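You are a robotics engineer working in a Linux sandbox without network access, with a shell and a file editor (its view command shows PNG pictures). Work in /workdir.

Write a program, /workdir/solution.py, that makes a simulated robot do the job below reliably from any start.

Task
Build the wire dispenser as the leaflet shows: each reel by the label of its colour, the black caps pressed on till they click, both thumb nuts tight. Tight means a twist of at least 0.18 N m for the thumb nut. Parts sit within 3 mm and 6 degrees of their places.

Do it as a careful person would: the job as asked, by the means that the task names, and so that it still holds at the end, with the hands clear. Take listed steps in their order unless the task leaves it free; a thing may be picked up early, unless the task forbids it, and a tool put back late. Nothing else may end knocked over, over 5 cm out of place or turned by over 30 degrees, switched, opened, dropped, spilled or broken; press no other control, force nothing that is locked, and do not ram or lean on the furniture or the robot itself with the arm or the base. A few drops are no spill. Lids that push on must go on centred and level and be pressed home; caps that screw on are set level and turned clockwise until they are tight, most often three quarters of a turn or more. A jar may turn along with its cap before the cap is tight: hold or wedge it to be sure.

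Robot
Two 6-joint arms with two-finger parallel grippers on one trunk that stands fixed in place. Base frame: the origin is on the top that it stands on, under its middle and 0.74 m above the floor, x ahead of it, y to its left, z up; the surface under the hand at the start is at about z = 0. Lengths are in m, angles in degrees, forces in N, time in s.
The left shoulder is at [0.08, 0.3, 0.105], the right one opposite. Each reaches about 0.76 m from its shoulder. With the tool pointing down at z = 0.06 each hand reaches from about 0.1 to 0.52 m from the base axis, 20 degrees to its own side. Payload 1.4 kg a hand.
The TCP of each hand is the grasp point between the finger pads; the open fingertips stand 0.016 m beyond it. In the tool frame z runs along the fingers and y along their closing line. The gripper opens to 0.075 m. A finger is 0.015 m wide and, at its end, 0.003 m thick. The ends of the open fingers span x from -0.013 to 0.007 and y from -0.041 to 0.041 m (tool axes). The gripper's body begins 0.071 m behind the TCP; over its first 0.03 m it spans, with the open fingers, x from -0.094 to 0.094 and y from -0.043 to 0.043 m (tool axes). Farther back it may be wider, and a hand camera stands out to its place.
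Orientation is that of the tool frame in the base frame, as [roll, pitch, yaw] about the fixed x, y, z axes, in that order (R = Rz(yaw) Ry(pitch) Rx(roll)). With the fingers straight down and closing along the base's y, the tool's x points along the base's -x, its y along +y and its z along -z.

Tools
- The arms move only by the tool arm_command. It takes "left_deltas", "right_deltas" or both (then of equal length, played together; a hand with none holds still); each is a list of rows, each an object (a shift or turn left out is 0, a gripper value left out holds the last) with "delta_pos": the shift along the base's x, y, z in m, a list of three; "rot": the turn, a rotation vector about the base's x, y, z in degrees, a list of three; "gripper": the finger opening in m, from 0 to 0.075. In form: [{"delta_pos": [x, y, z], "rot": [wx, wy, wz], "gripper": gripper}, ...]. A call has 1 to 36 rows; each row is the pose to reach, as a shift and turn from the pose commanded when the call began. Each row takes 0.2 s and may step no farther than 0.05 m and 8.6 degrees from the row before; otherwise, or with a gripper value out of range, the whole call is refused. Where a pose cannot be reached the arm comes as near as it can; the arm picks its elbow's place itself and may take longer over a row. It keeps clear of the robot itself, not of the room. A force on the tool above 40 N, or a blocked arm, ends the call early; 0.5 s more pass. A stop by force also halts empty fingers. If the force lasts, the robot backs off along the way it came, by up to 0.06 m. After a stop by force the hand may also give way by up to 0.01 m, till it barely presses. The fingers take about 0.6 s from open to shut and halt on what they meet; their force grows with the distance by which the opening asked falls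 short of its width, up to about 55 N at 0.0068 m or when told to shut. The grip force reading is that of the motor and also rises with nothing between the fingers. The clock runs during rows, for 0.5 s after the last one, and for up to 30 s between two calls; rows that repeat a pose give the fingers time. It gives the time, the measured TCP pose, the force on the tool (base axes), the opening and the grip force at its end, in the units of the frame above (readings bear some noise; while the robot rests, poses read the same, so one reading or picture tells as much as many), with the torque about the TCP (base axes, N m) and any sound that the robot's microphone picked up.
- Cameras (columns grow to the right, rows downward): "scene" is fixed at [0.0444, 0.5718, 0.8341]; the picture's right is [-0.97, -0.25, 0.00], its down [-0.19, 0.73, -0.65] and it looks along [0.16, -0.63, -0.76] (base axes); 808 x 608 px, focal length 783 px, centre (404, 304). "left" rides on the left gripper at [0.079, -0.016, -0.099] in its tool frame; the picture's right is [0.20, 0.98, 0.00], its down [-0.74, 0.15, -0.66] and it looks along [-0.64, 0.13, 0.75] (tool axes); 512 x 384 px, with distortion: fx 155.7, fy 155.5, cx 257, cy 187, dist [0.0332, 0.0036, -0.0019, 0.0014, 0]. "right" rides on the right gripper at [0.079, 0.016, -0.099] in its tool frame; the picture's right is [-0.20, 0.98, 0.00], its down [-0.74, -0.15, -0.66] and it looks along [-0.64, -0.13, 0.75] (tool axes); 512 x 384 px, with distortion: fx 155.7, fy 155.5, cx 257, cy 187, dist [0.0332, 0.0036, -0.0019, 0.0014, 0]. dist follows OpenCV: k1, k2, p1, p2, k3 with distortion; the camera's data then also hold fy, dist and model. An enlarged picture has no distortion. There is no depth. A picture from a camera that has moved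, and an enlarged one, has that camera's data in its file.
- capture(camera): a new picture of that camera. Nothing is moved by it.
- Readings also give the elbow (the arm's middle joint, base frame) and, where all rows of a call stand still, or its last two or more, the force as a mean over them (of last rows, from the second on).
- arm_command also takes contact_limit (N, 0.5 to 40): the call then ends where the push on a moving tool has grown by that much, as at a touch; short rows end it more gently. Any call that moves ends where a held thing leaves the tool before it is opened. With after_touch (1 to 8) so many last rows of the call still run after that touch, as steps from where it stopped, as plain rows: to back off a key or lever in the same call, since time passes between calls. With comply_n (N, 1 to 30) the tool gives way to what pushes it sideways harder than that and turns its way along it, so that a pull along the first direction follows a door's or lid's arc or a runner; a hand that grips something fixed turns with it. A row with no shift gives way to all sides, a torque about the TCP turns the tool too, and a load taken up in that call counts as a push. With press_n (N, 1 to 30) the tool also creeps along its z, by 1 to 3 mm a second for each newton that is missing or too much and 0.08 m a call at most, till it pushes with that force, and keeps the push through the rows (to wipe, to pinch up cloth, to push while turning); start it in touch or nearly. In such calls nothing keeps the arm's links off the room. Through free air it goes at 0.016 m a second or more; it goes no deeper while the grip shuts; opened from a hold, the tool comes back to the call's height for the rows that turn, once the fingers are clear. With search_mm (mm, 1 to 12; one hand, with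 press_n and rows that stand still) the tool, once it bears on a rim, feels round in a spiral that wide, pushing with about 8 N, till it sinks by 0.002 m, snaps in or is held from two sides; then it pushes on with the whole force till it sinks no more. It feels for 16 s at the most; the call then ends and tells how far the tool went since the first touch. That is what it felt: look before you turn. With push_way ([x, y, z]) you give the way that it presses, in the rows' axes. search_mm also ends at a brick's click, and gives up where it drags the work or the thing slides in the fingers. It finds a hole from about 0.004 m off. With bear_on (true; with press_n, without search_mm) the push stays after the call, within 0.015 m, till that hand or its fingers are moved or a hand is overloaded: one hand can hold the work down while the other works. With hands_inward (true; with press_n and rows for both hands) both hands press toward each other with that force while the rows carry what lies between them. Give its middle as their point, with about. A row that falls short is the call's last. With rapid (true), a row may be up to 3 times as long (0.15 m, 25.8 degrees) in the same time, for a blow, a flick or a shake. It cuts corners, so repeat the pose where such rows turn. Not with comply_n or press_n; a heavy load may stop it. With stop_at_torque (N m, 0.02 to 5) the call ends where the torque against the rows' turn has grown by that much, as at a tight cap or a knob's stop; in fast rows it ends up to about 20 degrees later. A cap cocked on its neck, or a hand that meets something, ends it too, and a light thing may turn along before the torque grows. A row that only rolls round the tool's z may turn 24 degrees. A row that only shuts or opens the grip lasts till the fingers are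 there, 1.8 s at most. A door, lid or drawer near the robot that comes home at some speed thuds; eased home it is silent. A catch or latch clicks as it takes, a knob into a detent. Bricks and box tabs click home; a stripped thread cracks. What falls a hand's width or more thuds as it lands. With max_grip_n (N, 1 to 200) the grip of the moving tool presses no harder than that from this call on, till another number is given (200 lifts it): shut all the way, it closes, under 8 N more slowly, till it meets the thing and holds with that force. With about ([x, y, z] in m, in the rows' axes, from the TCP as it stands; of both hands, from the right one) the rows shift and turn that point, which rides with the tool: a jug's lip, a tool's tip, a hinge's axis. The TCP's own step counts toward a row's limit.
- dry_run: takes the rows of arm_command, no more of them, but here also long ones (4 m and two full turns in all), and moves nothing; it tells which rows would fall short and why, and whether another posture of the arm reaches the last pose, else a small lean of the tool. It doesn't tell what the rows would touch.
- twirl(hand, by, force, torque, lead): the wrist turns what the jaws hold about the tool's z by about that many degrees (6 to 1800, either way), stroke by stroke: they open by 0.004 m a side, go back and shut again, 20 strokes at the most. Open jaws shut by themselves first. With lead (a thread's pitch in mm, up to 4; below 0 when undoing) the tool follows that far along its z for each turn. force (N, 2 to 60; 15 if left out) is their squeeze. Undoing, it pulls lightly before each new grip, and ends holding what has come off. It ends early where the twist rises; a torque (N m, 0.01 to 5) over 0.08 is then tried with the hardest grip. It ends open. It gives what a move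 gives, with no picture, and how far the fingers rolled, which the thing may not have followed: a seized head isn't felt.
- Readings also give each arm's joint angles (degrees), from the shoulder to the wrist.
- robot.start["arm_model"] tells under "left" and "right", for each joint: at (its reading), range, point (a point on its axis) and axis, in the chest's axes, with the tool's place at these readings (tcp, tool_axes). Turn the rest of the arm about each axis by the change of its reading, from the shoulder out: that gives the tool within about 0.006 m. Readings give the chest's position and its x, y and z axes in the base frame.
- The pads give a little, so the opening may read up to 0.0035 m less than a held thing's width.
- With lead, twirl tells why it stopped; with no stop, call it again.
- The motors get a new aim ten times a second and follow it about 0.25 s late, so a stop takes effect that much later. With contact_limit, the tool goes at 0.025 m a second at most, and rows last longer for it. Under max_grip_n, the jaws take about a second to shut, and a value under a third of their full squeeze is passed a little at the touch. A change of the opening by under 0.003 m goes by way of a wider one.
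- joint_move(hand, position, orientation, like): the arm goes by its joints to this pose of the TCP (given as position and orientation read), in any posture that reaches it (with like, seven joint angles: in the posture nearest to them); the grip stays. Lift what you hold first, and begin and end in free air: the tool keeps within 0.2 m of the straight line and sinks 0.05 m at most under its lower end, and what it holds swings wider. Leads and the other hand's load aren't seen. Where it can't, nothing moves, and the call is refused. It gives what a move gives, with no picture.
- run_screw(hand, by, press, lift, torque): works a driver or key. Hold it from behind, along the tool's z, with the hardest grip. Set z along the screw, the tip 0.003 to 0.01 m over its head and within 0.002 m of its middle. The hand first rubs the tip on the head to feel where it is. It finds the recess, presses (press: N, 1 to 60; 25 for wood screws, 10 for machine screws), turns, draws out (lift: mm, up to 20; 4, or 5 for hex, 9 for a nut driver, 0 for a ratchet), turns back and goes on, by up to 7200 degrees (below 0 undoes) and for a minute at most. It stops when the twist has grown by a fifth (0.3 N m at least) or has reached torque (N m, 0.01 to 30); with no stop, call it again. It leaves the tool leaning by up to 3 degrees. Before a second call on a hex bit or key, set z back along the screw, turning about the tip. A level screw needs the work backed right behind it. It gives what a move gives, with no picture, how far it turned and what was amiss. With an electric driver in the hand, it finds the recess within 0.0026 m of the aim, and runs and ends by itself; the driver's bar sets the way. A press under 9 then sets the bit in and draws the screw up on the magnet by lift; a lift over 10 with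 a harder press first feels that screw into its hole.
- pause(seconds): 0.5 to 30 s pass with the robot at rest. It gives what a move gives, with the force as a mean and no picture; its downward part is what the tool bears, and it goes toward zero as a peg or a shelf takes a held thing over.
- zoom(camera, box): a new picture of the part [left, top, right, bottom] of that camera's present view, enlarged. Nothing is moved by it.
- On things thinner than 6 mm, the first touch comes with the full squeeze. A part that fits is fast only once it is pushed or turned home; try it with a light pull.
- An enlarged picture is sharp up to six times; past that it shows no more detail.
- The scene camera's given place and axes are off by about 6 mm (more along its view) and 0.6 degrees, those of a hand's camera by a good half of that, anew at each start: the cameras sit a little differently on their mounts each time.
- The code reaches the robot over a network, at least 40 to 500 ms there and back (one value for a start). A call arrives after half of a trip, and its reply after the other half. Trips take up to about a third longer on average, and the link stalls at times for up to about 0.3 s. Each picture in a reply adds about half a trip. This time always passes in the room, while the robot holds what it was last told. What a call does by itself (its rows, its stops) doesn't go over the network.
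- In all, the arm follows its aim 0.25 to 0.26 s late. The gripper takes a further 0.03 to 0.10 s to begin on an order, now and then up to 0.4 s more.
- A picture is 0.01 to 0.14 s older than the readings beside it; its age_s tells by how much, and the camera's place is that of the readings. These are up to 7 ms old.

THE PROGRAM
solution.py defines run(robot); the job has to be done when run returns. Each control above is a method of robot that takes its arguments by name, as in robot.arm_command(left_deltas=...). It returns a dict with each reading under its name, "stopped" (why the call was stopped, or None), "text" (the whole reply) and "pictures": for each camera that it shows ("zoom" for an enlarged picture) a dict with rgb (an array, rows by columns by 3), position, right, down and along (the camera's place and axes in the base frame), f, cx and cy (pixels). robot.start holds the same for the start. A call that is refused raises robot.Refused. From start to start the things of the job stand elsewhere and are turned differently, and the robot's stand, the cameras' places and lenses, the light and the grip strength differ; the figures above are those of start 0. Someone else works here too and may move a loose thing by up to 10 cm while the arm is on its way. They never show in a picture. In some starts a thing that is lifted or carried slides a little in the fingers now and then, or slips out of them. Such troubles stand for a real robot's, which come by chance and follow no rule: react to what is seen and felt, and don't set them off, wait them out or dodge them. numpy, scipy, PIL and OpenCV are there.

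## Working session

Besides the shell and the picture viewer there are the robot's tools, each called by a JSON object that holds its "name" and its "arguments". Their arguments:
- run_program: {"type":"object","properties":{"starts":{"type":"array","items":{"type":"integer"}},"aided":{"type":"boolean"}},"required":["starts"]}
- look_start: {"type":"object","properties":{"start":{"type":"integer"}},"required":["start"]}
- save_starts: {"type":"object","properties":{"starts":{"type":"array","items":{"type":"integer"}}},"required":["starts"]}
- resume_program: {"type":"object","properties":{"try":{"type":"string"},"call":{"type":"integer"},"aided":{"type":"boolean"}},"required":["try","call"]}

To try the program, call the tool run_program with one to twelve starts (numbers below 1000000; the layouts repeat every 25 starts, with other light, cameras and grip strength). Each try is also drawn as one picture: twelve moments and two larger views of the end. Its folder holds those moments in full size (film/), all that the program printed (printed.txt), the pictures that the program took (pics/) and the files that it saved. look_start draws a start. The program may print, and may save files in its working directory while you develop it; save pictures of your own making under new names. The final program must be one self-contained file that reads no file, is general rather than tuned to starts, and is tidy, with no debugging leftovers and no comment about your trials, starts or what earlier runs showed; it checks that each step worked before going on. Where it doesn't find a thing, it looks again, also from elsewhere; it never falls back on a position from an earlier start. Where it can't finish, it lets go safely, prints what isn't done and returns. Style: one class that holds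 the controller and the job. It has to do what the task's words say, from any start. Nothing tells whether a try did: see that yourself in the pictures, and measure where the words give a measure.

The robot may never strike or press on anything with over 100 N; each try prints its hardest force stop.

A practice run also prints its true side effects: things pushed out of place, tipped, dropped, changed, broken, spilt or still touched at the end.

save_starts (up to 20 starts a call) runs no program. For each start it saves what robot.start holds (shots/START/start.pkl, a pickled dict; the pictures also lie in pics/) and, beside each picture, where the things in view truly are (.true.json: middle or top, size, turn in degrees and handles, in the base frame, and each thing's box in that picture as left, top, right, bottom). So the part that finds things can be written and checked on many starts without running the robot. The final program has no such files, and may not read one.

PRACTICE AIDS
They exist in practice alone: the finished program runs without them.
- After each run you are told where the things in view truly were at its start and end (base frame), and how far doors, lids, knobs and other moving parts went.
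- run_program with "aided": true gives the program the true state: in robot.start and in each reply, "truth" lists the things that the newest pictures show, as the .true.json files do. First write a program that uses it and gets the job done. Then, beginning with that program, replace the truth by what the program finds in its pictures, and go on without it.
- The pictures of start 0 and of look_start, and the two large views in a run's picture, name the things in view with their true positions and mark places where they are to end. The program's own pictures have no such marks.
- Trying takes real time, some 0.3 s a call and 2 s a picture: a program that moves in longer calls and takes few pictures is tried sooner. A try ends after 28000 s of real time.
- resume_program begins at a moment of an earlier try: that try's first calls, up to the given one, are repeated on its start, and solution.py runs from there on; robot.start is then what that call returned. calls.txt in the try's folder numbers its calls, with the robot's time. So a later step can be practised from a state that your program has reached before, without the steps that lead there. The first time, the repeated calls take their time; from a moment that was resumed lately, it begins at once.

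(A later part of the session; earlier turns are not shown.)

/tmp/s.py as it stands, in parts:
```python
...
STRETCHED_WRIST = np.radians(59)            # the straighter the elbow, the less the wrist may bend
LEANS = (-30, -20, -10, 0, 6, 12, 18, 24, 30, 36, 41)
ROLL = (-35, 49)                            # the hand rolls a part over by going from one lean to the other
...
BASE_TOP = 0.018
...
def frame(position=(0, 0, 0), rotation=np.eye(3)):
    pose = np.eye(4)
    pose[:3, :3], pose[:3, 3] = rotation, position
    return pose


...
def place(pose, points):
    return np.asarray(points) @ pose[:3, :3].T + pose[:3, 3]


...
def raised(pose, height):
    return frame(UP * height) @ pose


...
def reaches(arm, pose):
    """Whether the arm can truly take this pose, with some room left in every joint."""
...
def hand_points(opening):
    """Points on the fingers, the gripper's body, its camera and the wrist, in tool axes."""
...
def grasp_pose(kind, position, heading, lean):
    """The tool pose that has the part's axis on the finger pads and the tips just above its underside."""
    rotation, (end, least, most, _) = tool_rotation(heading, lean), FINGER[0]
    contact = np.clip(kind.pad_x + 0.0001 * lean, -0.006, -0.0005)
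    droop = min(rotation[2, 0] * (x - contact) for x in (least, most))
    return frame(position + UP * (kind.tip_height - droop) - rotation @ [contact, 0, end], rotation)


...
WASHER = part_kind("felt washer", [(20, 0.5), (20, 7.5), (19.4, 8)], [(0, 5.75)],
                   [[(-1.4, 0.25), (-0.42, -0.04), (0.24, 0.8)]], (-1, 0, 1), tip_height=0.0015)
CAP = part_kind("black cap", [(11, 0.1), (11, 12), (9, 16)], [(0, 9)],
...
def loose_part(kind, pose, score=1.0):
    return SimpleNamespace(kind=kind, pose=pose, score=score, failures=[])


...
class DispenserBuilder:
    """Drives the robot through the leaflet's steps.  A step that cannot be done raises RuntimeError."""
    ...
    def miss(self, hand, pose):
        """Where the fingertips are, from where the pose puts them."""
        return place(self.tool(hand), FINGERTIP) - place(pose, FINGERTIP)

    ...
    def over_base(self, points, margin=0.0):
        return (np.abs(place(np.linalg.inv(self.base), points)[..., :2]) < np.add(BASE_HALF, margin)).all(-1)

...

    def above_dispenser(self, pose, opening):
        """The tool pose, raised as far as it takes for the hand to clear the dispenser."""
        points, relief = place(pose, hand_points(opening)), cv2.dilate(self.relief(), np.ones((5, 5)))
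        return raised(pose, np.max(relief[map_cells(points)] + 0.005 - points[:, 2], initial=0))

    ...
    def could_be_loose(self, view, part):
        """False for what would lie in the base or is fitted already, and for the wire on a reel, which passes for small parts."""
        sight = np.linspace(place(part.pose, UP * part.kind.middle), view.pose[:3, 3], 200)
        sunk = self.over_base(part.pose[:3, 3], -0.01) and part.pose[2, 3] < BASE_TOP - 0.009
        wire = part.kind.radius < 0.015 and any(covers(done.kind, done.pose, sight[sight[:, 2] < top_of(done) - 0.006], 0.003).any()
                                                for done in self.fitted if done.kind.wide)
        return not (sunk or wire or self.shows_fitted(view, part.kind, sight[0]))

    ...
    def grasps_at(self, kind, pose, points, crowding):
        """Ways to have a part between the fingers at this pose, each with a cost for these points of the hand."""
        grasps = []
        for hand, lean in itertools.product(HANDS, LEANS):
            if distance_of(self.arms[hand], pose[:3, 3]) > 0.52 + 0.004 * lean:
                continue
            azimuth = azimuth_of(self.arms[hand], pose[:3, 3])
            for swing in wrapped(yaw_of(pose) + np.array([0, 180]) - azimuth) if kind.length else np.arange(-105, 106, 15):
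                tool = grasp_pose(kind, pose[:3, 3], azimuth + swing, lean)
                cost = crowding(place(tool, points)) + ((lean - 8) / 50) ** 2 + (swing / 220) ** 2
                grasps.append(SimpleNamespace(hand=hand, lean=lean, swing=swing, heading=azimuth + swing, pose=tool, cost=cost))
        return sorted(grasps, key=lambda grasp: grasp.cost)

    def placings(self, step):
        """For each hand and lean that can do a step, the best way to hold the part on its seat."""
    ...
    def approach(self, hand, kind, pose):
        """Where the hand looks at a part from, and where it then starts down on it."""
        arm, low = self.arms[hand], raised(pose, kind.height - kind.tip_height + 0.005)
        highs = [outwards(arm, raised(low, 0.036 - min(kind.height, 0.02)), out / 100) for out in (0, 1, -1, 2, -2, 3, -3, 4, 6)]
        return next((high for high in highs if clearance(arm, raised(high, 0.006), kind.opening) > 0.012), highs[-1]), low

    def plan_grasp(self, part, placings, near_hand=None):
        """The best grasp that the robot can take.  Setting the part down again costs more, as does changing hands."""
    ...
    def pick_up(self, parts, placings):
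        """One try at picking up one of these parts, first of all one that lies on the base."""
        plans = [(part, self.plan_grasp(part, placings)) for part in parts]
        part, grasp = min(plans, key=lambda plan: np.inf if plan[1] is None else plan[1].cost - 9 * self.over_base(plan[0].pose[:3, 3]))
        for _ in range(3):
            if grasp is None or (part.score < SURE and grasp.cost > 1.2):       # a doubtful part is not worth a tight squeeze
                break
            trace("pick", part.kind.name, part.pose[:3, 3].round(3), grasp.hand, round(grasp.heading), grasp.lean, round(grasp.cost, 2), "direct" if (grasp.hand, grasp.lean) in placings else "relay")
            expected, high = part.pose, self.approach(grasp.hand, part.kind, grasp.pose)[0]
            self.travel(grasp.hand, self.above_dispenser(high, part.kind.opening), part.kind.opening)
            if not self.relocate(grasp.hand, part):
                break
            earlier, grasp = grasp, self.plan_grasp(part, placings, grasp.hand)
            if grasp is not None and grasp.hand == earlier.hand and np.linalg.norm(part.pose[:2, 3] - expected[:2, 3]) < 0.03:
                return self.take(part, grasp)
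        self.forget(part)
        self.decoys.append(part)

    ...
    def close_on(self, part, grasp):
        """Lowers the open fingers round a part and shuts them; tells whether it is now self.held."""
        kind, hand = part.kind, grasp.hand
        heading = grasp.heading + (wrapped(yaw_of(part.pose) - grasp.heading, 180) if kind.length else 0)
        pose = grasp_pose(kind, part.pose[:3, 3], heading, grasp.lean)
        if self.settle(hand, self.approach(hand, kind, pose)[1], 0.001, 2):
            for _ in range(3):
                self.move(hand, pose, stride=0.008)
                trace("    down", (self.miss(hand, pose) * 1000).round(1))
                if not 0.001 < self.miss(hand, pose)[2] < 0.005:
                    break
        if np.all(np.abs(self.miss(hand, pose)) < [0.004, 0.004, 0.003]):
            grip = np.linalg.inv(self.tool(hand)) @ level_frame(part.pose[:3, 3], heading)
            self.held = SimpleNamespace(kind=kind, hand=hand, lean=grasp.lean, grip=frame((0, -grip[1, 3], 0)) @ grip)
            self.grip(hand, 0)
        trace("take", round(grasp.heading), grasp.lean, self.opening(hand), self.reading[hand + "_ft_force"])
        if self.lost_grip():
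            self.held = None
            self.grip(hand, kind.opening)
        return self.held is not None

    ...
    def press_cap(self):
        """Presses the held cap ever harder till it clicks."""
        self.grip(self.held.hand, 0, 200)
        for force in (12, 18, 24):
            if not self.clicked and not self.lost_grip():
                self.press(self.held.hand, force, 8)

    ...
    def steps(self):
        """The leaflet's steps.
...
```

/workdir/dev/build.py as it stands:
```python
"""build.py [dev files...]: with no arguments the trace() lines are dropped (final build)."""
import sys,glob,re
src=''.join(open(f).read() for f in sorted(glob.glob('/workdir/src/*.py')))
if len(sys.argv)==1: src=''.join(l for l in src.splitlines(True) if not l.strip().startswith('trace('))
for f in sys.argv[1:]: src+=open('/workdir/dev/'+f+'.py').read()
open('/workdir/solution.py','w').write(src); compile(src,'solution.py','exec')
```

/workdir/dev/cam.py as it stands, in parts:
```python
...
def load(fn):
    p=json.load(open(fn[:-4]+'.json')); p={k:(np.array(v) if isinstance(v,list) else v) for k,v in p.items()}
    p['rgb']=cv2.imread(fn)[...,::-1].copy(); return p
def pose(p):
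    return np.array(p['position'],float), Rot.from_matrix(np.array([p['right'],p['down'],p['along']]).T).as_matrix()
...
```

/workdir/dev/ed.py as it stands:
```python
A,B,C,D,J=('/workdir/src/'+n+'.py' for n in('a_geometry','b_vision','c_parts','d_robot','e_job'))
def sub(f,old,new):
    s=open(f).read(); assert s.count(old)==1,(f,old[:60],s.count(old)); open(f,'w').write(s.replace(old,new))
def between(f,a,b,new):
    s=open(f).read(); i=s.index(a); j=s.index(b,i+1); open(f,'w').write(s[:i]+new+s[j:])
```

View /workdir/pics/t.png

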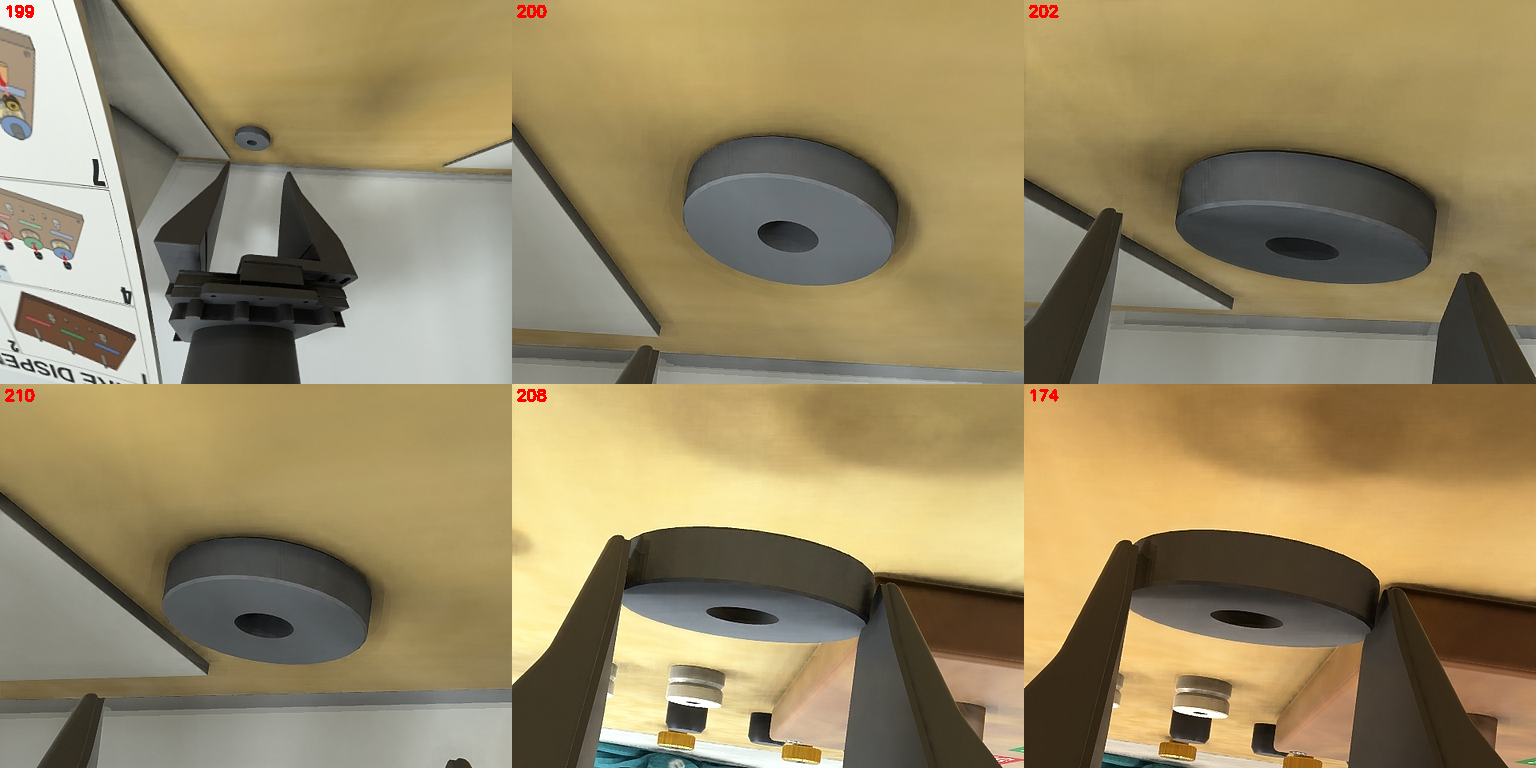

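```bash
cd /workdir; cp -r src dev/src029; python3 - <<'E'
import glob,pickle,collections
C=collections.Counter()
for f in sorted(glob.glob('runs/02[789]_start*/log.pkl'))+sorted(glob.glob('runs/017_start*/log.pkl')):
    try: st,L,N=pickle.load(open(f,'rb'))
    except Exception as e: continue
    for c,k,r in L:
        if 'snap' in (r.get('heard') or ''): C[k.get('press_n')]+=1
print(C)
E
cat > /tmp/e2.py <<'E'
from ed import *
sub(A,'''    contact = np.clip(kind.pad_x + 0.0001 * lean, -0.006, -0.0005)
''','''    contact = np.clip(kind.pad_x + 0.0001 * lean, -0.006, -0.0005) + 0.0002 * max(lean - 26, 0)
''')
sub(A,"30, 36, 41)","30, 36, 41, 47)")
sub(C,"(-1, 0, 1), tip_height=0.0015)","(-1, 0, 1), tip_height=0.001)")
sub(J,"+ ((lean - 8) / 50) ** 2 + (swing / 220) ** 2","+ ((lean - 8) / 50) ** 2 + 0.6 * (lean > 45) + (swing / 220) ** 2")
sub(J,"        if np.all(np.abs(self.miss(hand, pose)) < [0.004, 0.004, 0.003]):","        if np.abs(self.miss(hand, pose)).max() < 0.004 and self.miss(hand, pose)[2] < 0.003:")
sub(J,'''    def above_dispenser(self, pose, opening):
        """The tool pose, raised as far as it takes for the hand to clear the dispenser."""
        points, relief = place(pose, hand_points(opening)), cv2.dilate(self.relief(), np.ones((5, 5)))
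''','''    def above_things(self, pose, opening):
        """The tool pose, raised as far as it takes for the hand to clear the dispenser and any loose part."""
        points, relief = place(pose, hand_points(opening)), cv2.dilate(np.maximum(self.relief(), 0.03), np.ones((5, 5)))
''')
sub(J,"self.above_dispenser(high","self.above_things(high")
sub(J,'''        """False for what would lie in the base or is fitted already, and for the wire on a reel, which passes for small parts."""''','''        """False for what would lie too deep or is fitted already, and for the wire on a reel, which passes for small parts."""''')
sub(J,'''        sunk = self.over_base(part.pose[:3, 3], -0.01) and part.pose[2, 3] < BASE_TOP - 0.009
''','''        sunk = part.pose[2, 3] < (BASE_TOP - 0.009 if self.over_base(part.pose[:3, 3], -0.01) else -0.02)
''')
sub(J,"for force in (12, 18, 24):","for force in (12, 15, 19):")
E
PYTHONPATH=dev python3 /tmp/e2.py; python3 dev/build.py hook; cp solution.py /tmp/s.py; cd /tmp; python3 - <<'E'
import s,numpy as np,pickle
st,L,N=pickle.load(open('/workdir/runs/029_start90009/log.pkl','rb'))
from types import SimpleNamespace as S
b=s.DispenserBuilder(S(start=st)); n=N[-1]; b.arms=n['arms']; b.base=n['base']; b.bare=n['bare']
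step=b.steps()[2]; pl=b.placings(step)
for p in ((.6553,.0676,-.003),(.6785,.0513,-.003),(.69,.045,0)):
    g=b.plan_grasp(s.loose_part(s.WASHER,s.frame(p)),pl)
    print(p,g and (g.hand,g.lean,round(g.heading),round(g.cost,2)))
    if g:
        h=b.approach(g.hand,s.WASHER,g.pose)[0]; print('  ',s.place(h,s.FINGERTIP),s.place(b.above_things(h,.051),s.FINGERTIP), s.place(g.pose,s.hand_points(.051))[:,2][-16:].min())
for lean in (30,36,41,47):
    print(lean,max(r for r in np.arange(.5,.75,.002) if s.reaches(b.arms['left'],s.raised(s.grasp_pose(s.WASHER,np.array([.06+r,.3,0]),0,lean),.012))))
E
```

```text
Counter({5: 72, 12: 33, None: 1})
(0.6553, 0.0676, -0.003) ('left', 41, -36, np.float64(5.6))
   [0.64601144 0.07117394 0.03850857] [0.64601144 0.07117394 0.03850857] 0.023154614255076936
(0.6785, 0.0513, -0.003) ('left', 47, -22, np.float64(9.15))
   [0.67923643 0.05100393 0.03848727] [0.67923643 0.05100393 0.03848727] 0.007878189536865813
(0.69, 0.045, 0) None
30 0.6020000000000001
36 0.6280000000000001
41 0.6500000000000001
47 0.6760000000000002
```

```bash
cd /workdir; python3 dev/build.py; cp solution.py dev/sol030.py; cp -r src dev/src030; wc -l solution.py; grep -nE "trace|note\(|pickle|open\(|truth" solution.py; awk 'length>138{print FILENAME":"NR": "length}' solution.py; python3 -m pyflakes solution.py 2>&1 | head; python3 - <<'E'
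import ast,re,collections
src=open('solution.py').read(); t=ast.parse(src)
words=collections.Counter(re.findall(r'\w+',src))
for n in ast.walk(t):
    if isinstance(n,ast.FunctionDef):
        if words[n.name]<2: print('unused def',n.name)
        body=ast.get_source_segment(src,n); w=collections.Counter(re.findall(r'\w+',body))
        for a in n.args.args:
            if w[a.arg]<2 and a.arg!='self': print('unused arg',n.name,a.arg)
        for m in ast.walk(n):
            if isinstance(m,ast.Name) and isinstance(m.ctx,ast.Store) and w[m.id]<2 and m.id!='_': print('unused var',n.name,m.id)
for n in t.body:
    if isinstance(n,ast.Assign):
        for m in ast.walk(n):
            if isinstance(m,ast.Name) and isinstance(m.ctx,ast.Store) and words[m.id]<2: print('unused const',m.id)
print([n.name for n in t.body if isinstance(n,ast.ClassDef)])
E
```

```text
1682 solution.py
python3.13: No module named pyflakes
unused def __init__
['DispenserBuilder']
```

{"name": "run_program", "arguments": {"starts": [400,401,402,403,404,405,406,407,408,409,410,411]}}

```text
start 400: the program ran to its end; ended at 1784 s after 853 calls; force stops 0; side effects: none; picture: runs/030_start400/film.png
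truly, at the start (base frame, m): felt washer middle [0.466, 0.155, 0.004], turned -157.0 degrees; blue wire reel middle [0.267, 0.217, 0.015], turned 129.0 degrees; nylon roller middle [0.388, -0.392, 0.007], turned -22.0 degrees; felt washer middle [0.218, -0.037, 0.004], turned 135.0 degrees; green wire reel middle [0.56, 0.213, 0.015], turned 170.0 degrees; nylon roller middle [0.22, -0.183, 0.007], turned 6.0 degrees; felt washer middle [0.112, 0.179, 0.004], turned 54.0 degrees; red wire reel middle [0.132, -0.039, 0.015], turned -136.0 degrees; nylon roller middle [0.478, -0.222, 0.007], turned 95.0 degrees; roller guard middle [0.47, -0.335, 0.015], turned -90.0 degrees; spindle cap middle [0.232, -0.297, 0.008], turned -21.0 degrees; spindle cap middle [0.388, -0.24, 0.008], turned -2.0 degrees; spindle cap middle [0.401, -0.31, 0.008], turned 95.0 degrees; thumb nut middle [0.352, -0.328, 0.007], turned -94.0 degrees; thumb nut middle [0.332, -0.376, 0.007], turned 35.0 degrees; yellow jig peg middle [0.405, 0.391, 0.027], turned 90.0 degrees
truly, at the end (base frame, m): blue wire reel middle [0.424, 0.005, 0.041], turned 52.0 degrees; nylon roller middle [0.311, -0.051, 0.025], turned 85.0 degrees; felt washer middle [0.424, -0.165, 0.022], turned 103.0 degrees; green wire reel middle [0.423, -0.08, 0.041], turned 104.0 degrees; nylon roller middle [0.335, -0.08, 0.025], turned 22.0 degrees; red wire reel middle [0.424, -0.165, 0.041], turned 162.0 degrees; nylon roller middle [0.311, -0.109, 0.025], turned -149.0 degrees; roller guard middle [0.323, -0.08, 0.036], turned 90.0 degrees; spindle cap middle [0.423, -0.08, 0.065], turned 24.0 degrees; spindle cap middle [0.423, -0.165, 0.065], turned -37.0 degrees; spindle cap middle [0.423, 0.005, 0.065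], turned 138.0 degrees; thumb nut middle [0.323, -0.018, 0.046], turned 2.0 degrees; thumb nut middle [0.323, -0.142, 0.046], turned 146.0 degrees; teal t-shirt middle [0.212, -0.739, 0.022]; red jig peg middle [0.305, 0.439, 0.027], turned 90.0 degrees
The wire dispenser is built.

start 401: the program ran to its end; ended at 1488 s after 841 calls; force stops 0; side effects: none; picture: runs/030_start401/film.png
truly, at the start (base frame, m): felt washer middle [0.166, 0.007, 0.004], turned 32.0 degrees; nylon roller middle [0.211, -0.256, 0.007], turned 108.0 degrees; felt washer middle [0.212, -0.075, 0.004], turned -156.0 degrees; green wire reel middle [0.367, 0.333, 0.015], turned -65.0 degrees; nylon roller middle [0.4, -0.156, 0.007], turned 106.0 degrees; felt washer middle [0.249, 0.295, 0.004], turned -178.0 degrees; red wire reel middle [0.213, 0.144, 0.015], turned -50.0 degrees; nylon roller middle [0.216, -0.14, 0.007], turned 178.0 degrees; roller guard middle [0.502, -0.273, 0.015], turned -100.0 degrees; spindle cap middle [0.266, -0.195, 0.008], turned -68.0 degrees; spindle cap middle [0.298, -0.143, 0.008], turned 16.0 degrees; spindle cap middle [0.423, -0.21, 0.008], turned -64.0 degrees; thumb nut middle [0.226, -0.338, 0.007], turned 121.0 degrees; thumb nut middle [0.428, -0.284, 0.007], turned 56.0 degrees; wooden rest middle [0.502, -0.273, 0.006], turned -100.0 degrees; yellow jig peg middle [0.405, 0.491, 0.027], turned 90.0 degrees
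truly, at the end (base frame, m): blue wire reel middle [0.423, 0.105, 0.041], turned 28.0 degrees; nylon roller middle [0.312, -0.009, 0.025], turned -175.0 degrees; green wire reel middle [0.424, 0.02, 0.041], turned -108.0 degrees; nylon roller middle [0.311, 0.049, 0.025], turned 167.0 degrees; red wire reel middle [0.423, -0.065, 0.041], turned -89.0 degrees; nylon roller middle [0.334, 0.02, 0.025], turned 179.0 degrees; roller guard middle [0.324, 0.02, 0.036], turned -90.0 degrees; spindle cap middle [0.423, 0.02, 0.065], turned -55.0 degrees; spindle cap middle [0.423, 0.105, 0.065], turned 34.0 degrees; spindle cap middle [0.423, -0.065, 0.065], turned -60.0 degrees; thumb nut middle [0.323, 0.082, 0.046], turned -20.0 degrees; thumb nut middle [0.323, -0.042, 0.046], turned 162.0 degrees; teal t-shirt middle [0.212, -0.639, 0.022]; red jig peg middle [0.305, 0.539, 0.027], turned 90.0 degrees; blue jig peg middle [0.305, 0.491, 0.027], turned 90.0 degrees
The wire dispenser is built.

start 402: the program ran to its end; ended at 1327 s after 754 calls; force stops 0; side effects: none; picture: runs/030_start402/film.png
truly, at the start (base frame, m): felt washer middle [0.214, -0.197, 0.004], turned 105.0 degrees; blue wire reel middle [0.409, 0.012, 0.015], turned -102.0 degrees; nylon roller middle [0.199, -0.651, 0.007], turned 176.0 degrees; felt washer middle [0.383, -0.08, 0.004], turned -126.0 degrees; green wire reel middle [0.55, 0.014, 0.015], turned -66.0 degrees; nylon roller middle [0.494, -0.258, 0.007], turned 36.0 degrees; felt washer middle [0.3, -0.038, 0.004], turned 43.0 degrees; red wire reel middle [0.15, -0.019, 0.015], turned -15.0 degrees; nylon roller middle [0.338, -0.556, 0.007], turned 54.0 degrees; roller guard middle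 [0.461, -0.579, 0.015], turned -63.0 degrees; spindle cap middle [0.175, -0.318, 0.008], turned 172.0 degrees; spindle cap middle [0.253, -0.424, 0.008], turned 39.0 degrees; spindle cap middle [0.329, -0.463, 0.008], turned 135.0 degrees; thumb nut middle [0.138, -0.52, 0.007], turned 20.0 degrees; thumb nut middle [0.341, -0.632, 0.007], turned 160.0 degrees; red jig peg middle [0.405, 0.239, 0.027], turned 90.0 degrees
truly, at the end (base frame, m): felt washer middle [0.424, -0.365, 0.022], turned 74.0 degrees; blue wire reel middle [0.424, -0.195, 0.041], turned -128.0 degrees; nylon roller middle [0.311, -0.251, 0.025], turned -118.0 degrees; felt washer middle [0.424, -0.28, 0.022], turned -158.0 degrees; green wire reel middle [0.423, -0.279, 0.041], turned -31.0 degrees; nylon roller middle [0.311, -0.309, 0.025], turned 71.0 degrees; felt washer middle [0.423, -0.194, 0.022], turned -4.0 degrees; red wire reel middle [0.423, -0.365, 0.041], turned -98.0 degrees; nylon roller middle [0.335, -0.28, 0.025], turned 102.0 degrees; roller guard middle [0.324, -0.28, 0.036], turned 90.0 degrees; spindle cap middle [0.423, -0.365, 0.065], turned -143.0 degrees; spindle cap middle [0.423, -0.28, 0.065], turned 45.0 degrees; spindle cap middle [0.423, -0.195, 0.065], turned 169.0 degrees; thumb nut middle [0.323, -0.218, 0.046], turned 172.0 degrees; thumb nut middle [0.323, -0.342, 0.046], turned -95.0 degrees; teal t-shirt middle [0.212, -0.939, 0.022]
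The wire dispenser is built.

start 403: the program ran to its end; ended at 1603 s after 855 calls; force stops 0; side effects: none; picture: runs/030_start403/film.png
truly, at the start (base frame, m): felt washer middle [0.143, -0.088, 0.004], turned 113.0 degrees; blue wire reel middle [0.285, 0.055, 0.015], turned 6.0 degrees; nylon roller middle [0.324, -0.42, 0.007], turned 177.0 degrees; felt washer middle [0.214, -0.206, 0.004], turned -142.0 degrees; green wire reel middle [0.444, 0.109, 0.015], turned 55.0 degrees; nylon roller middle [0.211, -0.151, 0.007], turned 4.0 degrees; felt washer middle [0.22, 0.126, 0.004], turned -18.0 degrees; red wire reel middle [0.095, 0.116, 0.015], turned -27.0 degrees; nylon roller middle [0.26, -0.048, 0.007], turned 150.0 degrees; roller guard middle [0.505, -0.451, 0.015], turned -62.0 degrees; spindle cap middle [0.211, -0.31, 0.008], turned 153.0 degrees; spindle cap middle [0.275, -0.363, 0.008], turned 135.0 degrees; spindle cap middle [0.411, -0.373, 0.008], turned 30.0 degrees; thumb nut middle [0.266, -0.439, 0.007], turned 156.0 degrees; thumb nut middle [0.29, -0.505, 0.007], turned 50.0 degrees; yellow jig peg middle [0.405, 0.291, 0.027], turned 90.0 degrees
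truly, at the end (base frame, m): blue wire reel middle [0.423, -0.095, 0.041], turned -23.0 degrees; nylon roller middle [0.312, -0.151, 0.025], turned -67.0 degrees; felt washer middle [0.423, -0.264, 0.022], turned -152.0 degrees; green wire reel middle [0.423, -0.179, 0.041], turned 10.0 degrees; nylon roller middle [0.334, -0.18, 0.025], turned -2.0 degrees; felt washer middle [0.424, -0.18, 0.022], turned -56.0 degrees; red wire reel middle [0.423, -0.264, 0.041], turned -121.0 degrees; nylon roller middle [0.312, -0.209, 0.025], turned 177.0 degrees; roller guard middle [0.323, -0.18, 0.036], turned 90.0 degrees; spindle cap middle [0.423, -0.265, 0.065], turned -167.0 degrees; spindle cap middle [0.423, -0.095, 0.065], turned -164.0 degrees; spindle cap middle [0.423, -0.18, 0.065], turned 60.0 degrees; thumb nut middle [0.323, -0.242, 0.046], turned 164.0 degrees; thumb nut middle [0.323, -0.118, 0.046], turned -171.0 degrees; teal t-shirt middle [0.212, -0.839, 0.022]
The wire dispenser is built.

start 404: the program ran to its end; ended at 1425 s after 773 calls; force stops 0; side effects: none; picture: runs/030_start404/film.png
truly, at the start (base frame, m): felt washer middle [0.231, -0.029, 0.004], turned -73.0 degrees; blue wire reel middle [0.375, 0.04, 0.015], turned -28.0 degrees; nylon roller middle [0.148, -0.323, 0.007], turned -148.0 degrees; felt washer middle [0.213, 0.109, 0.004], turned -13.0 degrees; green wire reel middle [0.416, 0.199, 0.015], turned 52.0 degrees; nylon roller middle [0.257, -0.129, 0.007], turned -154.0 degrees; felt washer middle [0.229, -0.215, 0.004], turned 150.0 degrees; red wire reel middle [0.143, -0.047, 0.015], turned -80.0 degrees; nylon roller middle [0.132, -0.393, 0.007], turned -59.0 degrees; roller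 guard middle [0.467, -0.426, 0.015], turned -85.0 degrees; spindle cap middle [0.262, -0.355, 0.008], turned -159.0 degrees; spindle cap middle [0.313, -0.389, 0.008], turned 76.0 degrees; spindle cap middle [0.394, -0.347, 0.008], turned 76.0 degrees; thumb nut middle [0.285, -0.524, 0.007], turned 45.0 degrees; thumb nut middle [0.38, -0.517, 0.007], turned -117.0 degrees; yellow jig peg middle [0.405, 0.291, 0.027], turned 90.0 degrees
truly, at the end (base frame, m): felt washer middle [0.424, -0.095, 0.022], turned -103.0 degrees; blue wire reel middle [0.423, -0.095, 0.041], turned -47.0 degrees; nylon roller middle [0.311, -0.209, 0.025], turned -17.0 degrees; felt washer middle [0.424, -0.18, 0.022], turned -79.0 degrees; green wire reel middle [0.423, -0.18, 0.041], turned 7.0 degrees; nylon roller middle [0.335, -0.18, 0.025], turned -141.0 degrees; felt washer middle [0.424, -0.266, 0.022], turned 169.0 degrees; red wire reel middle [0.423, -0.264, 0.041], turned -148.0 degrees; nylon roller middle [0.312, -0.151, 0.025], turned -97.0 degrees; roller guard middle [0.324, -0.18, 0.036], turned 90.0 degrees; spindle cap middle [0.423, -0.095, 0.065], turned -115.0 degrees; spindle cap middle [0.423, -0.18, 0.065], turned 132.0 degrees; spindle cap middle [0.423, -0.265, 0.065], turned 104.0 degrees; thumb nut middle [0.323, -0.242, 0.046], turned 167.0 degrees; thumb nut middle [0.323, -0.118, 0.046], turned 1.0 degrees; teal t-shirt middle [0.212, -0.839, 0.022]
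The wire dispenser is built.

start 405: the program ran to its end; ended at 1625 s after 823 calls; force stops 0; side effects: none; picture: runs/030_start405/film.png
truly, at the start (base frame, m): felt washer middle [0.228, 0.034, 0.004], turned -153.0 degrees; blue wire reel middle [0.412, 0.037, 0.015], turned 72.0 degrees; nylon roller middle [0.306, -0.531, 0.007], turned 41.0 degrees; felt washer middle [0.241, -0.038, 0.004], turned 96.0 degrees; green wire reel middle [0.538, 0.127, 0.015], turned -156.0 degrees; nylon roller middle [0.183, -0.323, 0.007], turned -82.0 degrees; felt washer middle [0.206, -0.215, 0.004], turned 144.0 degrees; red wire reel middle [0.146, 0.033, 0.015], turned 38.0 degrees; nylon roller middle [0.192, -0.382, 0.007], turned -116.0 degrees; roller guard middle [0.463, -0.444, 0.015], turned -99.0 degrees; spindle cap middle [0.225, -0.317, 0.008], turned 96.0 degrees; spindle cap middle [0.25, -0.363, 0.008], turned 122.0 degrees; spindle cap middle [0.351, -0.367, 0.008], turned -90.0 degrees; thumb nut middle [0.311, -0.451, 0.007], turned 10.0 degrees; thumb nut middle [0.404, -0.53, 0.007], turned 98.0 degrees; yellow jig peg middle [0.405, 0.291, 0.027], turned 90.0 degrees
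truly, at the end (base frame, m): blue wire reel middle [0.423, -0.095, 0.041], turned 58.0 degrees; nylon roller middle [0.335, -0.18, 0.025], turned 98.0 degrees; green wire reel middle [0.423, -0.18, 0.041], turned 69.0 degrees; nylon roller middle [0.312, -0.209, 0.025], turned -2.0 degrees; red wire reel middle [0.424, -0.265, 0.041], turned -36.0 degrees; nylon roller middle [0.312, -0.151, 0.025], turned 27.0 degrees; roller guard middle [0.323, -0.179, 0.036], turned 90.0 degrees; spindle cap middle [0.423, -0.265, 0.065], turned 139.0 degrees; spindle cap middle [0.423, -0.095, 0.065], turned -171.0 degrees; spindle cap middle [0.423, -0.18, 0.065], turned -57.0 degrees; thumb nut middle [0.323, -0.118, 0.046], turned 137.0 degrees; thumb nut middle [0.323, -0.242, 0.046], turned -154.0 degrees; teal t-shirt middle [0.212, -0.839, 0.022]
The wire dispenser is built.

start 406: the program ran to its end; ended at 1653 s after 905 calls; force stops 0; side effects: none; picture: runs/030_start406/film.png
truly, at the start (base frame, m): felt washer middle [0.208, -0.018, 0.004], turned 40.0 degrees; blue wire reel middle [0.486, 0.372, 0.015], turned 17.0 degrees; nylon roller middle [0.162, -0.11, 0.007], turned 17.0 degrees; felt washer middle [0.24, 0.275, 0.004], turned 80.0 degrees; green wire reel middle [0.589, 0.258, 0.015], turned 53.0 degrees; nylon roller middle [0.355, -0.271, 0.007], turned 124.0 degrees; felt washer middle [0.366, 0.297, 0.004], turned 152.0 degrees; red wire reel middle [0.247, 0.182, 0.015], turned 139.0 degrees; nylon roller middle [0.245, -0.182, 0.007], turned 86.0 degrees; roller guard middle [0.445, -0.289, 0.015], turned -82.0 degrees; spindle cap middle [0.299, -0.239, 0.008], turned 82.0 degrees; spindle cap middle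 [0.361, -0.219, 0.008], turned -167.0 degrees; spindle cap middle [0.454, -0.181, 0.008], turned 75.0 degrees; thumb nut middle [0.22, -0.359, 0.007], turned -163.0 degrees; thumb nut middle [0.341, -0.366, 0.007], turned -102.0 degrees; wooden rest middle [0.445, -0.289, 0.006], turned -82.0 degrees
truly, at the end (base frame, m): felt washer middle [0.422, 0.055, 0.022], turned 57.0 degrees; blue wire reel middle [0.423, 0.055, 0.041], turned -25.0 degrees; nylon roller middle [0.334, -0.03, 0.025], turned 44.0 degrees; felt washer middle [0.423, -0.115, 0.022], turned 81.0 degrees; green wire reel middle [0.423, -0.031, 0.041], turned -14.0 degrees; nylon roller middle [0.312, -0.059, 0.025], turned 178.0 degrees; felt washer middle [0.423, -0.03, 0.022], turned 110.0 degrees; red wire reel middle [0.423, -0.115, 0.041], turned 97.0 degrees; nylon roller middle [0.311, -0.001, 0.025], turned 131.0 degrees; roller guard middle [0.323, -0.029, 0.036], turned 90.0 degrees; spindle cap middle [0.423, 0.055, 0.065], turned 127.0 degrees; spindle cap middle [0.423, -0.03, 0.065], turned -131.0 degrees; spindle cap middle [0.423, -0.115, 0.065], turned 39.0 degrees; thumb nut middle [0.323, -0.092, 0.046], turned -26.0 degrees; thumb nut middle [0.323, 0.032, 0.046], turned 24.0 degrees; teal t-shirt middle [0.212, -0.689, 0.022]
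The wire dispenser is built.

start 407: the program ran to its end; ended at 1548 s after 911 calls; force stops 0; side effects: none; picture: runs/030_start407/film.png
truly, at the start (base frame, m): felt washer middle [0.191, -0.225, 0.004], turned 109.0 degrees; blue wire reel middle [0.372, 0.11, 0.015], turned 57.0 degrees; nylon roller middle [0.152, -0.346, 0.007], turned -174.0 degrees; felt washer middle [0.176, -0.107, 0.004], turned 60.0 degrees; green wire reel middle [0.632, 0.131, 0.015], turned -122.0 degrees; nylon roller middle [0.235, -0.52, 0.007], turned -159.0 degrees; felt washer middle [0.418, 0.005, 0.004], turned -138.0 degrees; red wire reel middle [0.23, 0.157, 0.015], turned 32.0 degrees; nylon roller middle [0.372, -0.52, 0.007], turned -55.0 degrees; roller guard middle [0.464, -0.426, 0.015], turned -97.0 degrees; spindle cap middle [0.269, -0.359, 0.008], turned 101.0 degrees; spindle cap middle [0.383, -0.407, 0.008], turned 54.0 degrees; spindle cap middle [0.371, -0.351, 0.008], turned -117.0 degrees; thumb nut middle [0.292, -0.445, 0.007], turned 42.0 degrees; thumb nut middle [0.38, -0.47, 0.007], turned 158.0 degrees; yellow jig peg middle [0.405, 0.291, 0.027], turned 90.0 degrees
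truly, at the end (base frame, m): felt washer middle [0.423, -0.265, 0.022], turned 118.0 degrees; blue wire reel middle [0.423, -0.095, 0.041], turned 34.0 degrees; nylon roller middle [0.311, -0.209, 0.025], turned -43.0 degrees; green wire reel middle [0.424, -0.18, 0.041], turned -174.0 degrees; nylon roller middle [0.334, -0.18, 0.025], turned -52.0 degrees; felt washer middle [0.423, -0.181, 0.022], turned -131.0 degrees; red wire reel middle [0.423, -0.266, 0.041], turned -16.0 degrees; nylon roller middle [0.311, -0.151, 0.025], turned 88.0 degrees; roller guard middle [0.364, -0.325, 0.018], turned -44.0 degrees; spindle cap middle [0.423, -0.095, 0.065], turned 130.0 degrees; spindle cap middle [0.423, -0.18, 0.065], turned 111.0 degrees; spindle cap middle [0.423, -0.265, 0.065], turned -118.0 degrees; thumb nut middle [0.292, -0.445, 0.007], turned 42.0 degrees; thumb nut middle [0.38, -0.47, 0.007], turned 158.0 degrees; teal t-shirt middle [0.212, -0.839, 0.022]
Stopped: no loose guard was found.
Not fitted: guard, thumb nut, thumb nut.

start 408: the program ran to its end; ended at 1861 s after 840 calls; force stops 0; side effects: none; picture: runs/030_start408/film.png
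truly, at the start (base frame, m): felt washer middle [0.23, 0.237, 0.004], turned -163.0 degrees; blue wire reel middle [0.346, 0.161, 0.015], turned 137.0 degrees; nylon roller middle [0.214, -0.181, 0.007], turned 136.0 degrees; felt washer middle [0.264, 0.102, 0.004], turned -26.0 degrees; green wire reel middle [0.488, 0.175, 0.015], turned 22.0 degrees; nylon roller middle [0.199, -0.243, 0.007], turned 178.0 degrees; felt washer middle [0.415, 0.314, 0.004], turned 11.0 degrees; red wire reel middle [0.132, 0.097, 0.015], turned -141.0 degrees; nylon roller middle [0.2, -0.011, 0.007], turned -30.0 degrees; roller guard middle [0.485, -0.352, 0.015], turned -100.0 degrees; spindle cap middle [0.168, -0.291, 0.008], turned 9.0 degrees; spindle cap middle [0.285, -0.238, 0.008], turned -25.0 degrees; spindle cap middle [0.353, -0.285, 0.008], turned 31.0 degrees; thumb nut middle [0.153, -0.39, 0.007], turned 93.0 degrees; thumb nut middle [0.379, -0.333, 0.007], turned 130.0 degrees; yellow jig peg middle [0.405, 0.391, 0.027], turned 90.0 degrees
truly, at the end (base frame, m): blue wire reel middle [0.423, 0.004, 0.041], turned 125.0 degrees; nylon roller middle [0.312, -0.051, 0.025], turned -172.0 degrees; green wire reel middle [0.423, -0.08, 0.041], turned -22.0 degrees; nylon roller middle [0.311, -0.109, 0.025], turned -124.0 degrees; felt washer middle [0.423, -0.166, 0.022], turned -52.0 degrees; red wire reel middle [0.423, -0.165, 0.041], turned 158.0 degrees; nylon roller middle [0.334, -0.08, 0.025], turned -41.0 degrees; roller guard middle [0.324, -0.08, 0.036], turned -90.0 degrees; spindle cap middle [0.423, -0.165, 0.065], turned 87.0 degrees; spindle cap middle [0.423, -0.08, 0.065], turned -70.0 degrees; spindle cap middle [0.423, 0.005,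 0.065], turned 83.0 degrees; thumb nut middle [0.323, -0.142, 0.046], turned -98.0 degrees; thumb nut middle [0.323, -0.018, 0.046], turned -116.0 degrees; teal t-shirt middle [0.212, -0.739, 0.022]; red jig peg middle [0.305, 0.439, 0.027], turned 90.0 degrees
The wire dispenser is built.

start 409: the program ran to its end; ended at 1625 s after 855 calls; force stops 0; side effects: none; picture: runs/030_start409/film.png
truly, at the start (base frame, m): felt washer middle [0.466, 0.1, 0.004], turned -96.0 degrees; blue wire reel middle [0.361, 0.189, 0.015], turned 45.0 degrees; nylon roller middle [0.374, -0.531, 0.007], turned 167.0 degrees; felt washer middle [0.171, -0.071, 0.004], turned 22.0 degrees; green wire reel middle [0.424, 0.024, 0.015], turned 148.0 degrees; nylon roller middle [0.193, -0.25, 0.007], turned 44.0 degrees; felt washer middle [0.663, 0.084, 0.004], turned 167.0 degrees; red wire reel middle [0.153, 0.107, 0.015], turned -45.0 degrees; nylon roller middle [0.241, -0.233, 0.007], turned -24.0 degrees; roller guard middle [0.47, -0.427, 0.015], turned -96.0 degrees; spindle cap middle [0.283, -0.354, 0.008], turned 99.0 degrees; spindle cap middle [0.237, -0.343, 0.008], turned 164.0 degrees; spindle cap middle [0.335, -0.347, 0.008], turned 68.0 degrees; thumb nut middle [0.315, -0.474, 0.007], turned 170.0 degrees; thumb nut middle [0.229, -0.503, 0.007], turned -4.0 degrees; yellow jig peg middle [0.405, 0.291, 0.027], turned 90.0 degrees
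truly, at the end (base frame, m): blue wire reel middle [0.423, -0.095, 0.041], turned 15.0 degrees; nylon roller middle [0.312, -0.209, 0.025], turned -75.0 degrees; green wire reel middle [0.424, -0.18, 0.041], turned 167.0 degrees; nylon roller middle [0.312, -0.151, 0.025], turned 129.0 degrees; felt washer middle [0.424, -0.265, 0.022], turned 49.0 degrees; red wire reel middle [0.424, -0.265, 0.041], turned -121.0 degrees; nylon roller middle [0.335, -0.18, 0.025], turned -20.0 degrees; roller guard middle [0.324, -0.18, 0.036], turned 90.0 degrees; spindle cap middle [0.423, -0.18, 0.065], turned 163.0 degrees; spindle cap middle [0.423, -0.095, 0.065], turned -105.0 degrees; spindle cap middle [0.423, -0.265, 0.065], turned 127.0 degrees; thumb nut middle [0.323, -0.242, 0.046], turned -81.0 degrees; thumb nut middle [0.323, -0.118, 0.046], turned 147.0 degrees; teal t-shirt middle [0.212, -0.839, 0.022]
The wire dispenser is built.

start 410: the program ran to its end; ended at 1608 s after 901 calls; force stops 0; side effects: none; picture: runs/030_start410/film.png
truly, at the start (base frame, m): felt washer middle [0.177, 0.007, 0.004], turned -91.0 degrees; blue wire reel middle [0.412, 0.19, 0.015], turned -47.0 degrees; nylon roller middle [0.357, -0.324, 0.007], turned 123.0 degrees; felt washer middle [0.472, 0.296, 0.004], turned 23.0 degrees; green wire reel middle [0.589, 0.244, 0.015], turned 174.0 degrees; nylon roller middle [0.257, -0.425, 0.007], turned 36.0 degrees; felt washer middle [0.212, 0.081, 0.004], turned 67.0 degrees; red wire reel middle [0.293, 0.231, 0.015], turned -113.0 degrees; nylon roller middle [0.582, -0.41, 0.007], turned 145.0 degrees; roller guard middle [0.444, -0.343, 0.015], turned -93.0 degrees; spindle cap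 middle [0.25, -0.243, 0.008], turned 11.0 degrees; spindle cap middle [0.328, -0.258, 0.008], turned -104.0 degrees; spindle cap middle [0.399, -0.228, 0.008], turned 66.0 degrees; thumb nut middle [0.151, -0.399, 0.007], turned -85.0 degrees; thumb nut middle [0.294, -0.322, 0.007], turned 102.0 degrees; yellow jig peg middle [0.405, 0.391, 0.027], turned 90.0 degrees
truly, at the end (base frame, m): blue wire reel middle [0.424, 0.005, 0.041], turned -29.0 degrees; nylon roller middle [0.312, -0.051, 0.025], turned -142.0 degrees; felt washer middle [0.424, -0.165, 0.022], turned -28.0 degrees; green wire reel middle [0.423, -0.08, 0.041], turned 104.0 degrees; nylon roller middle [0.334, -0.08, 0.025], turned 125.0 degrees; red wire reel middle [0.423, -0.165, 0.041], turned -164.0 degrees; nylon roller middle [0.311, -0.109, 0.025], turned -179.0 degrees; roller guard middle [0.324, -0.079, 0.036], turned 90.0 degrees; spindle cap middle [0.423, -0.08, 0.065], turned 39.0 degrees; spindle cap middle [0.423, 0.005, 0.065], turned -58.0 degrees; spindle cap middle [0.423, -0.165, 0.065], turned -2.0 degrees; thumb nut middle [0.323, -0.142, 0.046], turned 102.0 degrees; thumb nut middle [0.323, -0.018, 0.046], turned -145.0 degrees; teal t-shirt middle [0.212, -0.739, 0.022]; red jig peg middle [0.305, 0.439, 0.027], turned 90.0 degrees
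The wire dispenser is built.

start 411: the program ran to its end; ended at 1707 s after 844 calls; force stops 0; side effects: none; picture: runs/030_start411/film.png
truly, at the start (base frame, m): felt washer middle [0.213, 0.023, 0.004], turned -127.0 degrees; blue wire reel middle [0.398, 0.275, 0.015], turned -46.0 degrees; nylon roller middle [0.333, -0.301, 0.007], turned 177.0 degrees; felt washer middle [0.318, 0.106, 0.004], turned -155.0 degrees; green wire reel middle [0.552, 0.248, 0.015], turned 57.0 degrees; nylon roller middle [0.226, -0.236, 0.007], turned -101.0 degrees; felt washer middle [0.427, 0.155, 0.004], turned -163.0 degrees; red wire reel middle [0.296, 0.188, 0.015], turned 14.0 degrees; nylon roller middle [0.163, -0.076, 0.007], turned 149.0 degrees; roller guard middle [0.485, -0.346, 0.015], turned -118.0 degrees; spindle cap middle [0.213, -0.128, 0.008], turned 67.0 degrees; spindle cap middle [0.234, -0.182, 0.008], turned 175.0 degrees; spindle cap middle [0.278, -0.29, 0.008], turned -147.0 degrees; thumb nut middle [0.38, -0.406, 0.007], turned 154.0 degrees; yellow jig peg middle [0.405, 0.391, 0.027], turned 90.0 degrees; yellow jig peg middle [0.355, 0.391, 0.027], turned 90.0 degrees
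truly, at the end (base frame, m): blue wire reel middle [0.424, 0.005, 0.041], turned -123.0 degrees; nylon roller middle [0.311, -0.051, 0.025], turned -92.0 degrees; green wire reel middle [0.423, -0.08, 0.041], turned -13.0 degrees; nylon roller middle [0.311, -0.109, 0.025], turned -86.0 degrees; red wire reel middle [0.423, -0.166, 0.041], turned -31.0 degrees; nylon roller middle [0.335, -0.08, 0.025], turned 138.0 degrees; roller guard middle [0.324, -0.08, 0.036], turned -90.0 degrees; spindle cap middle [0.423, 0.005, 0.065], turned 100.0 degrees; spindle cap middle [0.423, -0.08, 0.065], turned -157.0 degrees; spindle cap middle [0.423, -0.165, 0.065], turned -127.0 degrees; thumb nut middle [0.323, -0.018, 0.046], turned -175.0 degrees; thumb nut middle [0.323, -0.142, 0.046], turned -97.0 degrees; teal t-shirt middle [0.212, -0.739, 0.022]; red jig peg middle [0.305, 0.439, 0.027], turned 90.0 degrees; blue jig peg middle [0.305, 0.391, 0.027], turned 90.0 degrees
The wire dispenser is built.
```

```bash
cd /workdir; ls runs/030_start407/pics | wc -l; grep -nE "left the tool|stopped" runs/030_start407/calls.txt | head; sed -n 1,3p runs/030_start407/calls.txt; cat dev/pj.py; sed -n 135,196p src/c_parts.py
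```

```text
1112
1 5.8 s arm_command
2 12.2 s arm_command
3 12.2 s capture
from replay import *
import json
def pics(run):
    return sorted(glob.glob(f'/workdir/runs/{run}/pics/*.png'),key=lambda f:int(f.split('/')[-1].split('_')[0]))
def pic(f):
    p=json.load(open(f[:-3]+'json')); p['rgb']=cv2.imread(f)[...,::-1].copy(); return p
        near = np.linalg.norm(spots - spots[cell], axis=-1) < max(1.8 * kind.radius, kind.length / 2)
        middle = spots[near & (best > best[cell] - 0.05)].mean(0)
        yaw = yaws[np.argmax([score[cell] for score in scores])]
        found.append(loose_part(kind, level_frame(middle, yaw), best[cell]))
        best[near] = 0
    return found


def spot_patches(view, table, kind, grid, known):
    """The middles of the plainest patches of a part's colour and size, leaving out the grid's known points."""
    cells = kind.radius / np.linalg.norm(grid[0, 1] - grid[0, 0])
    alike = likeness(kind.shades, top_view(view, grid), table) * ~known
    plain, middles = cv2.GaussianBlur(alike, (0, 0), 0.7 * cells) - cv2.GaussianBlur(alike, (0, 0), 1.6 * cells), []
    while plain.max() > 0.05 and len(middles) < 3:
        near = np.linalg.norm(grid - grid.reshape(-1, 3)[plain.argmax()], axis=-1) < 1.5 * kind.radius
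        middles.append(np.average(grid[near], 0, alike[near] + 1e-6))
        plain[near] = 0
    return middles


def flat_curves(kind, eye):
    """The silhouette and the rings of a part that lies flat, as seen from the eye."""
    points, outward = rim(kind, 0.0015)
    corners = points[:, None] + (kind.profile[:, :1] - kind.radius) * outward[:, None] + kind.profile[:, 1:] * UP
    spread = ((corners - eye) * outward[:, None]).sum(-1) / (eye[2] - corners[..., 2])
    curves = [(corners[np.arange(len(points)), spread.argmax(1)], outward, kind.contrast)]
    curves += [(*circle((x, 0, kind.height), radius, max(int(radius * 4000), 16)), EITHER_WAY) for x, radius in kind.rings]
    if kind.bright_bevel:
        near = (outward * (eye - points)).sum(1) > 0
        curves += [(corners[near, -2], outward[near], (0.4, 0.4, 0)), (corners[near, -1], outward[near], (-0.4, -0.4, 0))]
    return curves


def hull_curve(points, eye, count):
    """Evenly spread points on the silhouette of a cloud of points as seen from the eye, and their outward directions."""
    shadow = (points - eye)[:, :2] / (eye[2] - points[:, 2:])
    order = cv2.convexHull(shadow.astype(np.float32), returnPoints=False).ravel()
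    loop = np.c_[points, shadow, np.zeros(len(shadow))][np.r_[order, order[0]]]
    way = np.r_[0, np.linalg.norm(np.diff(loop[:, 3:], axis=0), axis=1).cumsum()]
    loop = np.array([np.interp(np.linspace(0, way[-1], count, endpoint=False), way, column) for column in loop.T]).T
    outward = np.cross(np.roll(loop[:, 3:], -1, 0) - np.roll(loop[:, 3:], 1, 0), UP)
    return loop[:, :3], outward / (np.linalg.norm(outward, axis=1, keepdims=True) + 1e-12)


def wheel_curves(kind, eye):
    """The silhouette and the nearer face of a part that has tipped, with the hole of a wide one, as seen from the eye."""
    axle = axle_frame(kind)
    near = np.copysign(np.ptp(kind.profile[:, 1]) / 2, place(np.linalg.inv(axle), eye)[2])
    face, back, hole = (place(axle, circle((0, 0, z), radius, 60)[0])
                        for z, radius in ((near, kind.radius), (-near, kind.radius), (near, kind.rings[0, 1])))
    curves = [(*hull_curve(np.vstack([face, back]), eye, 60), kind.contrast), (*hull_curve(face, eye, 60), EITHER_WAY)]
    return curves + [(*hull_curve(hole, eye, 30), EITHER_WAY)] * kind.wide


def part_outline(kind, pose, camera, hidden=None):
    """The part's outline as the camera sees it, less what hidden(points) marks."""
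    shape = outline(*(wheel_curves if kind.pitch else flat_curves)(kind, place(np.linalg.inv(pose), camera)))
    keep = slice(None) if hidden is None else ~hidden(place(pose, shape.points))
    return SimpleNamespace(**{name: values[keep] for name, values in vars(shape).items()})


def fit_part(views, kind, guess, doubt, hidden=None, reach=0.003):
```

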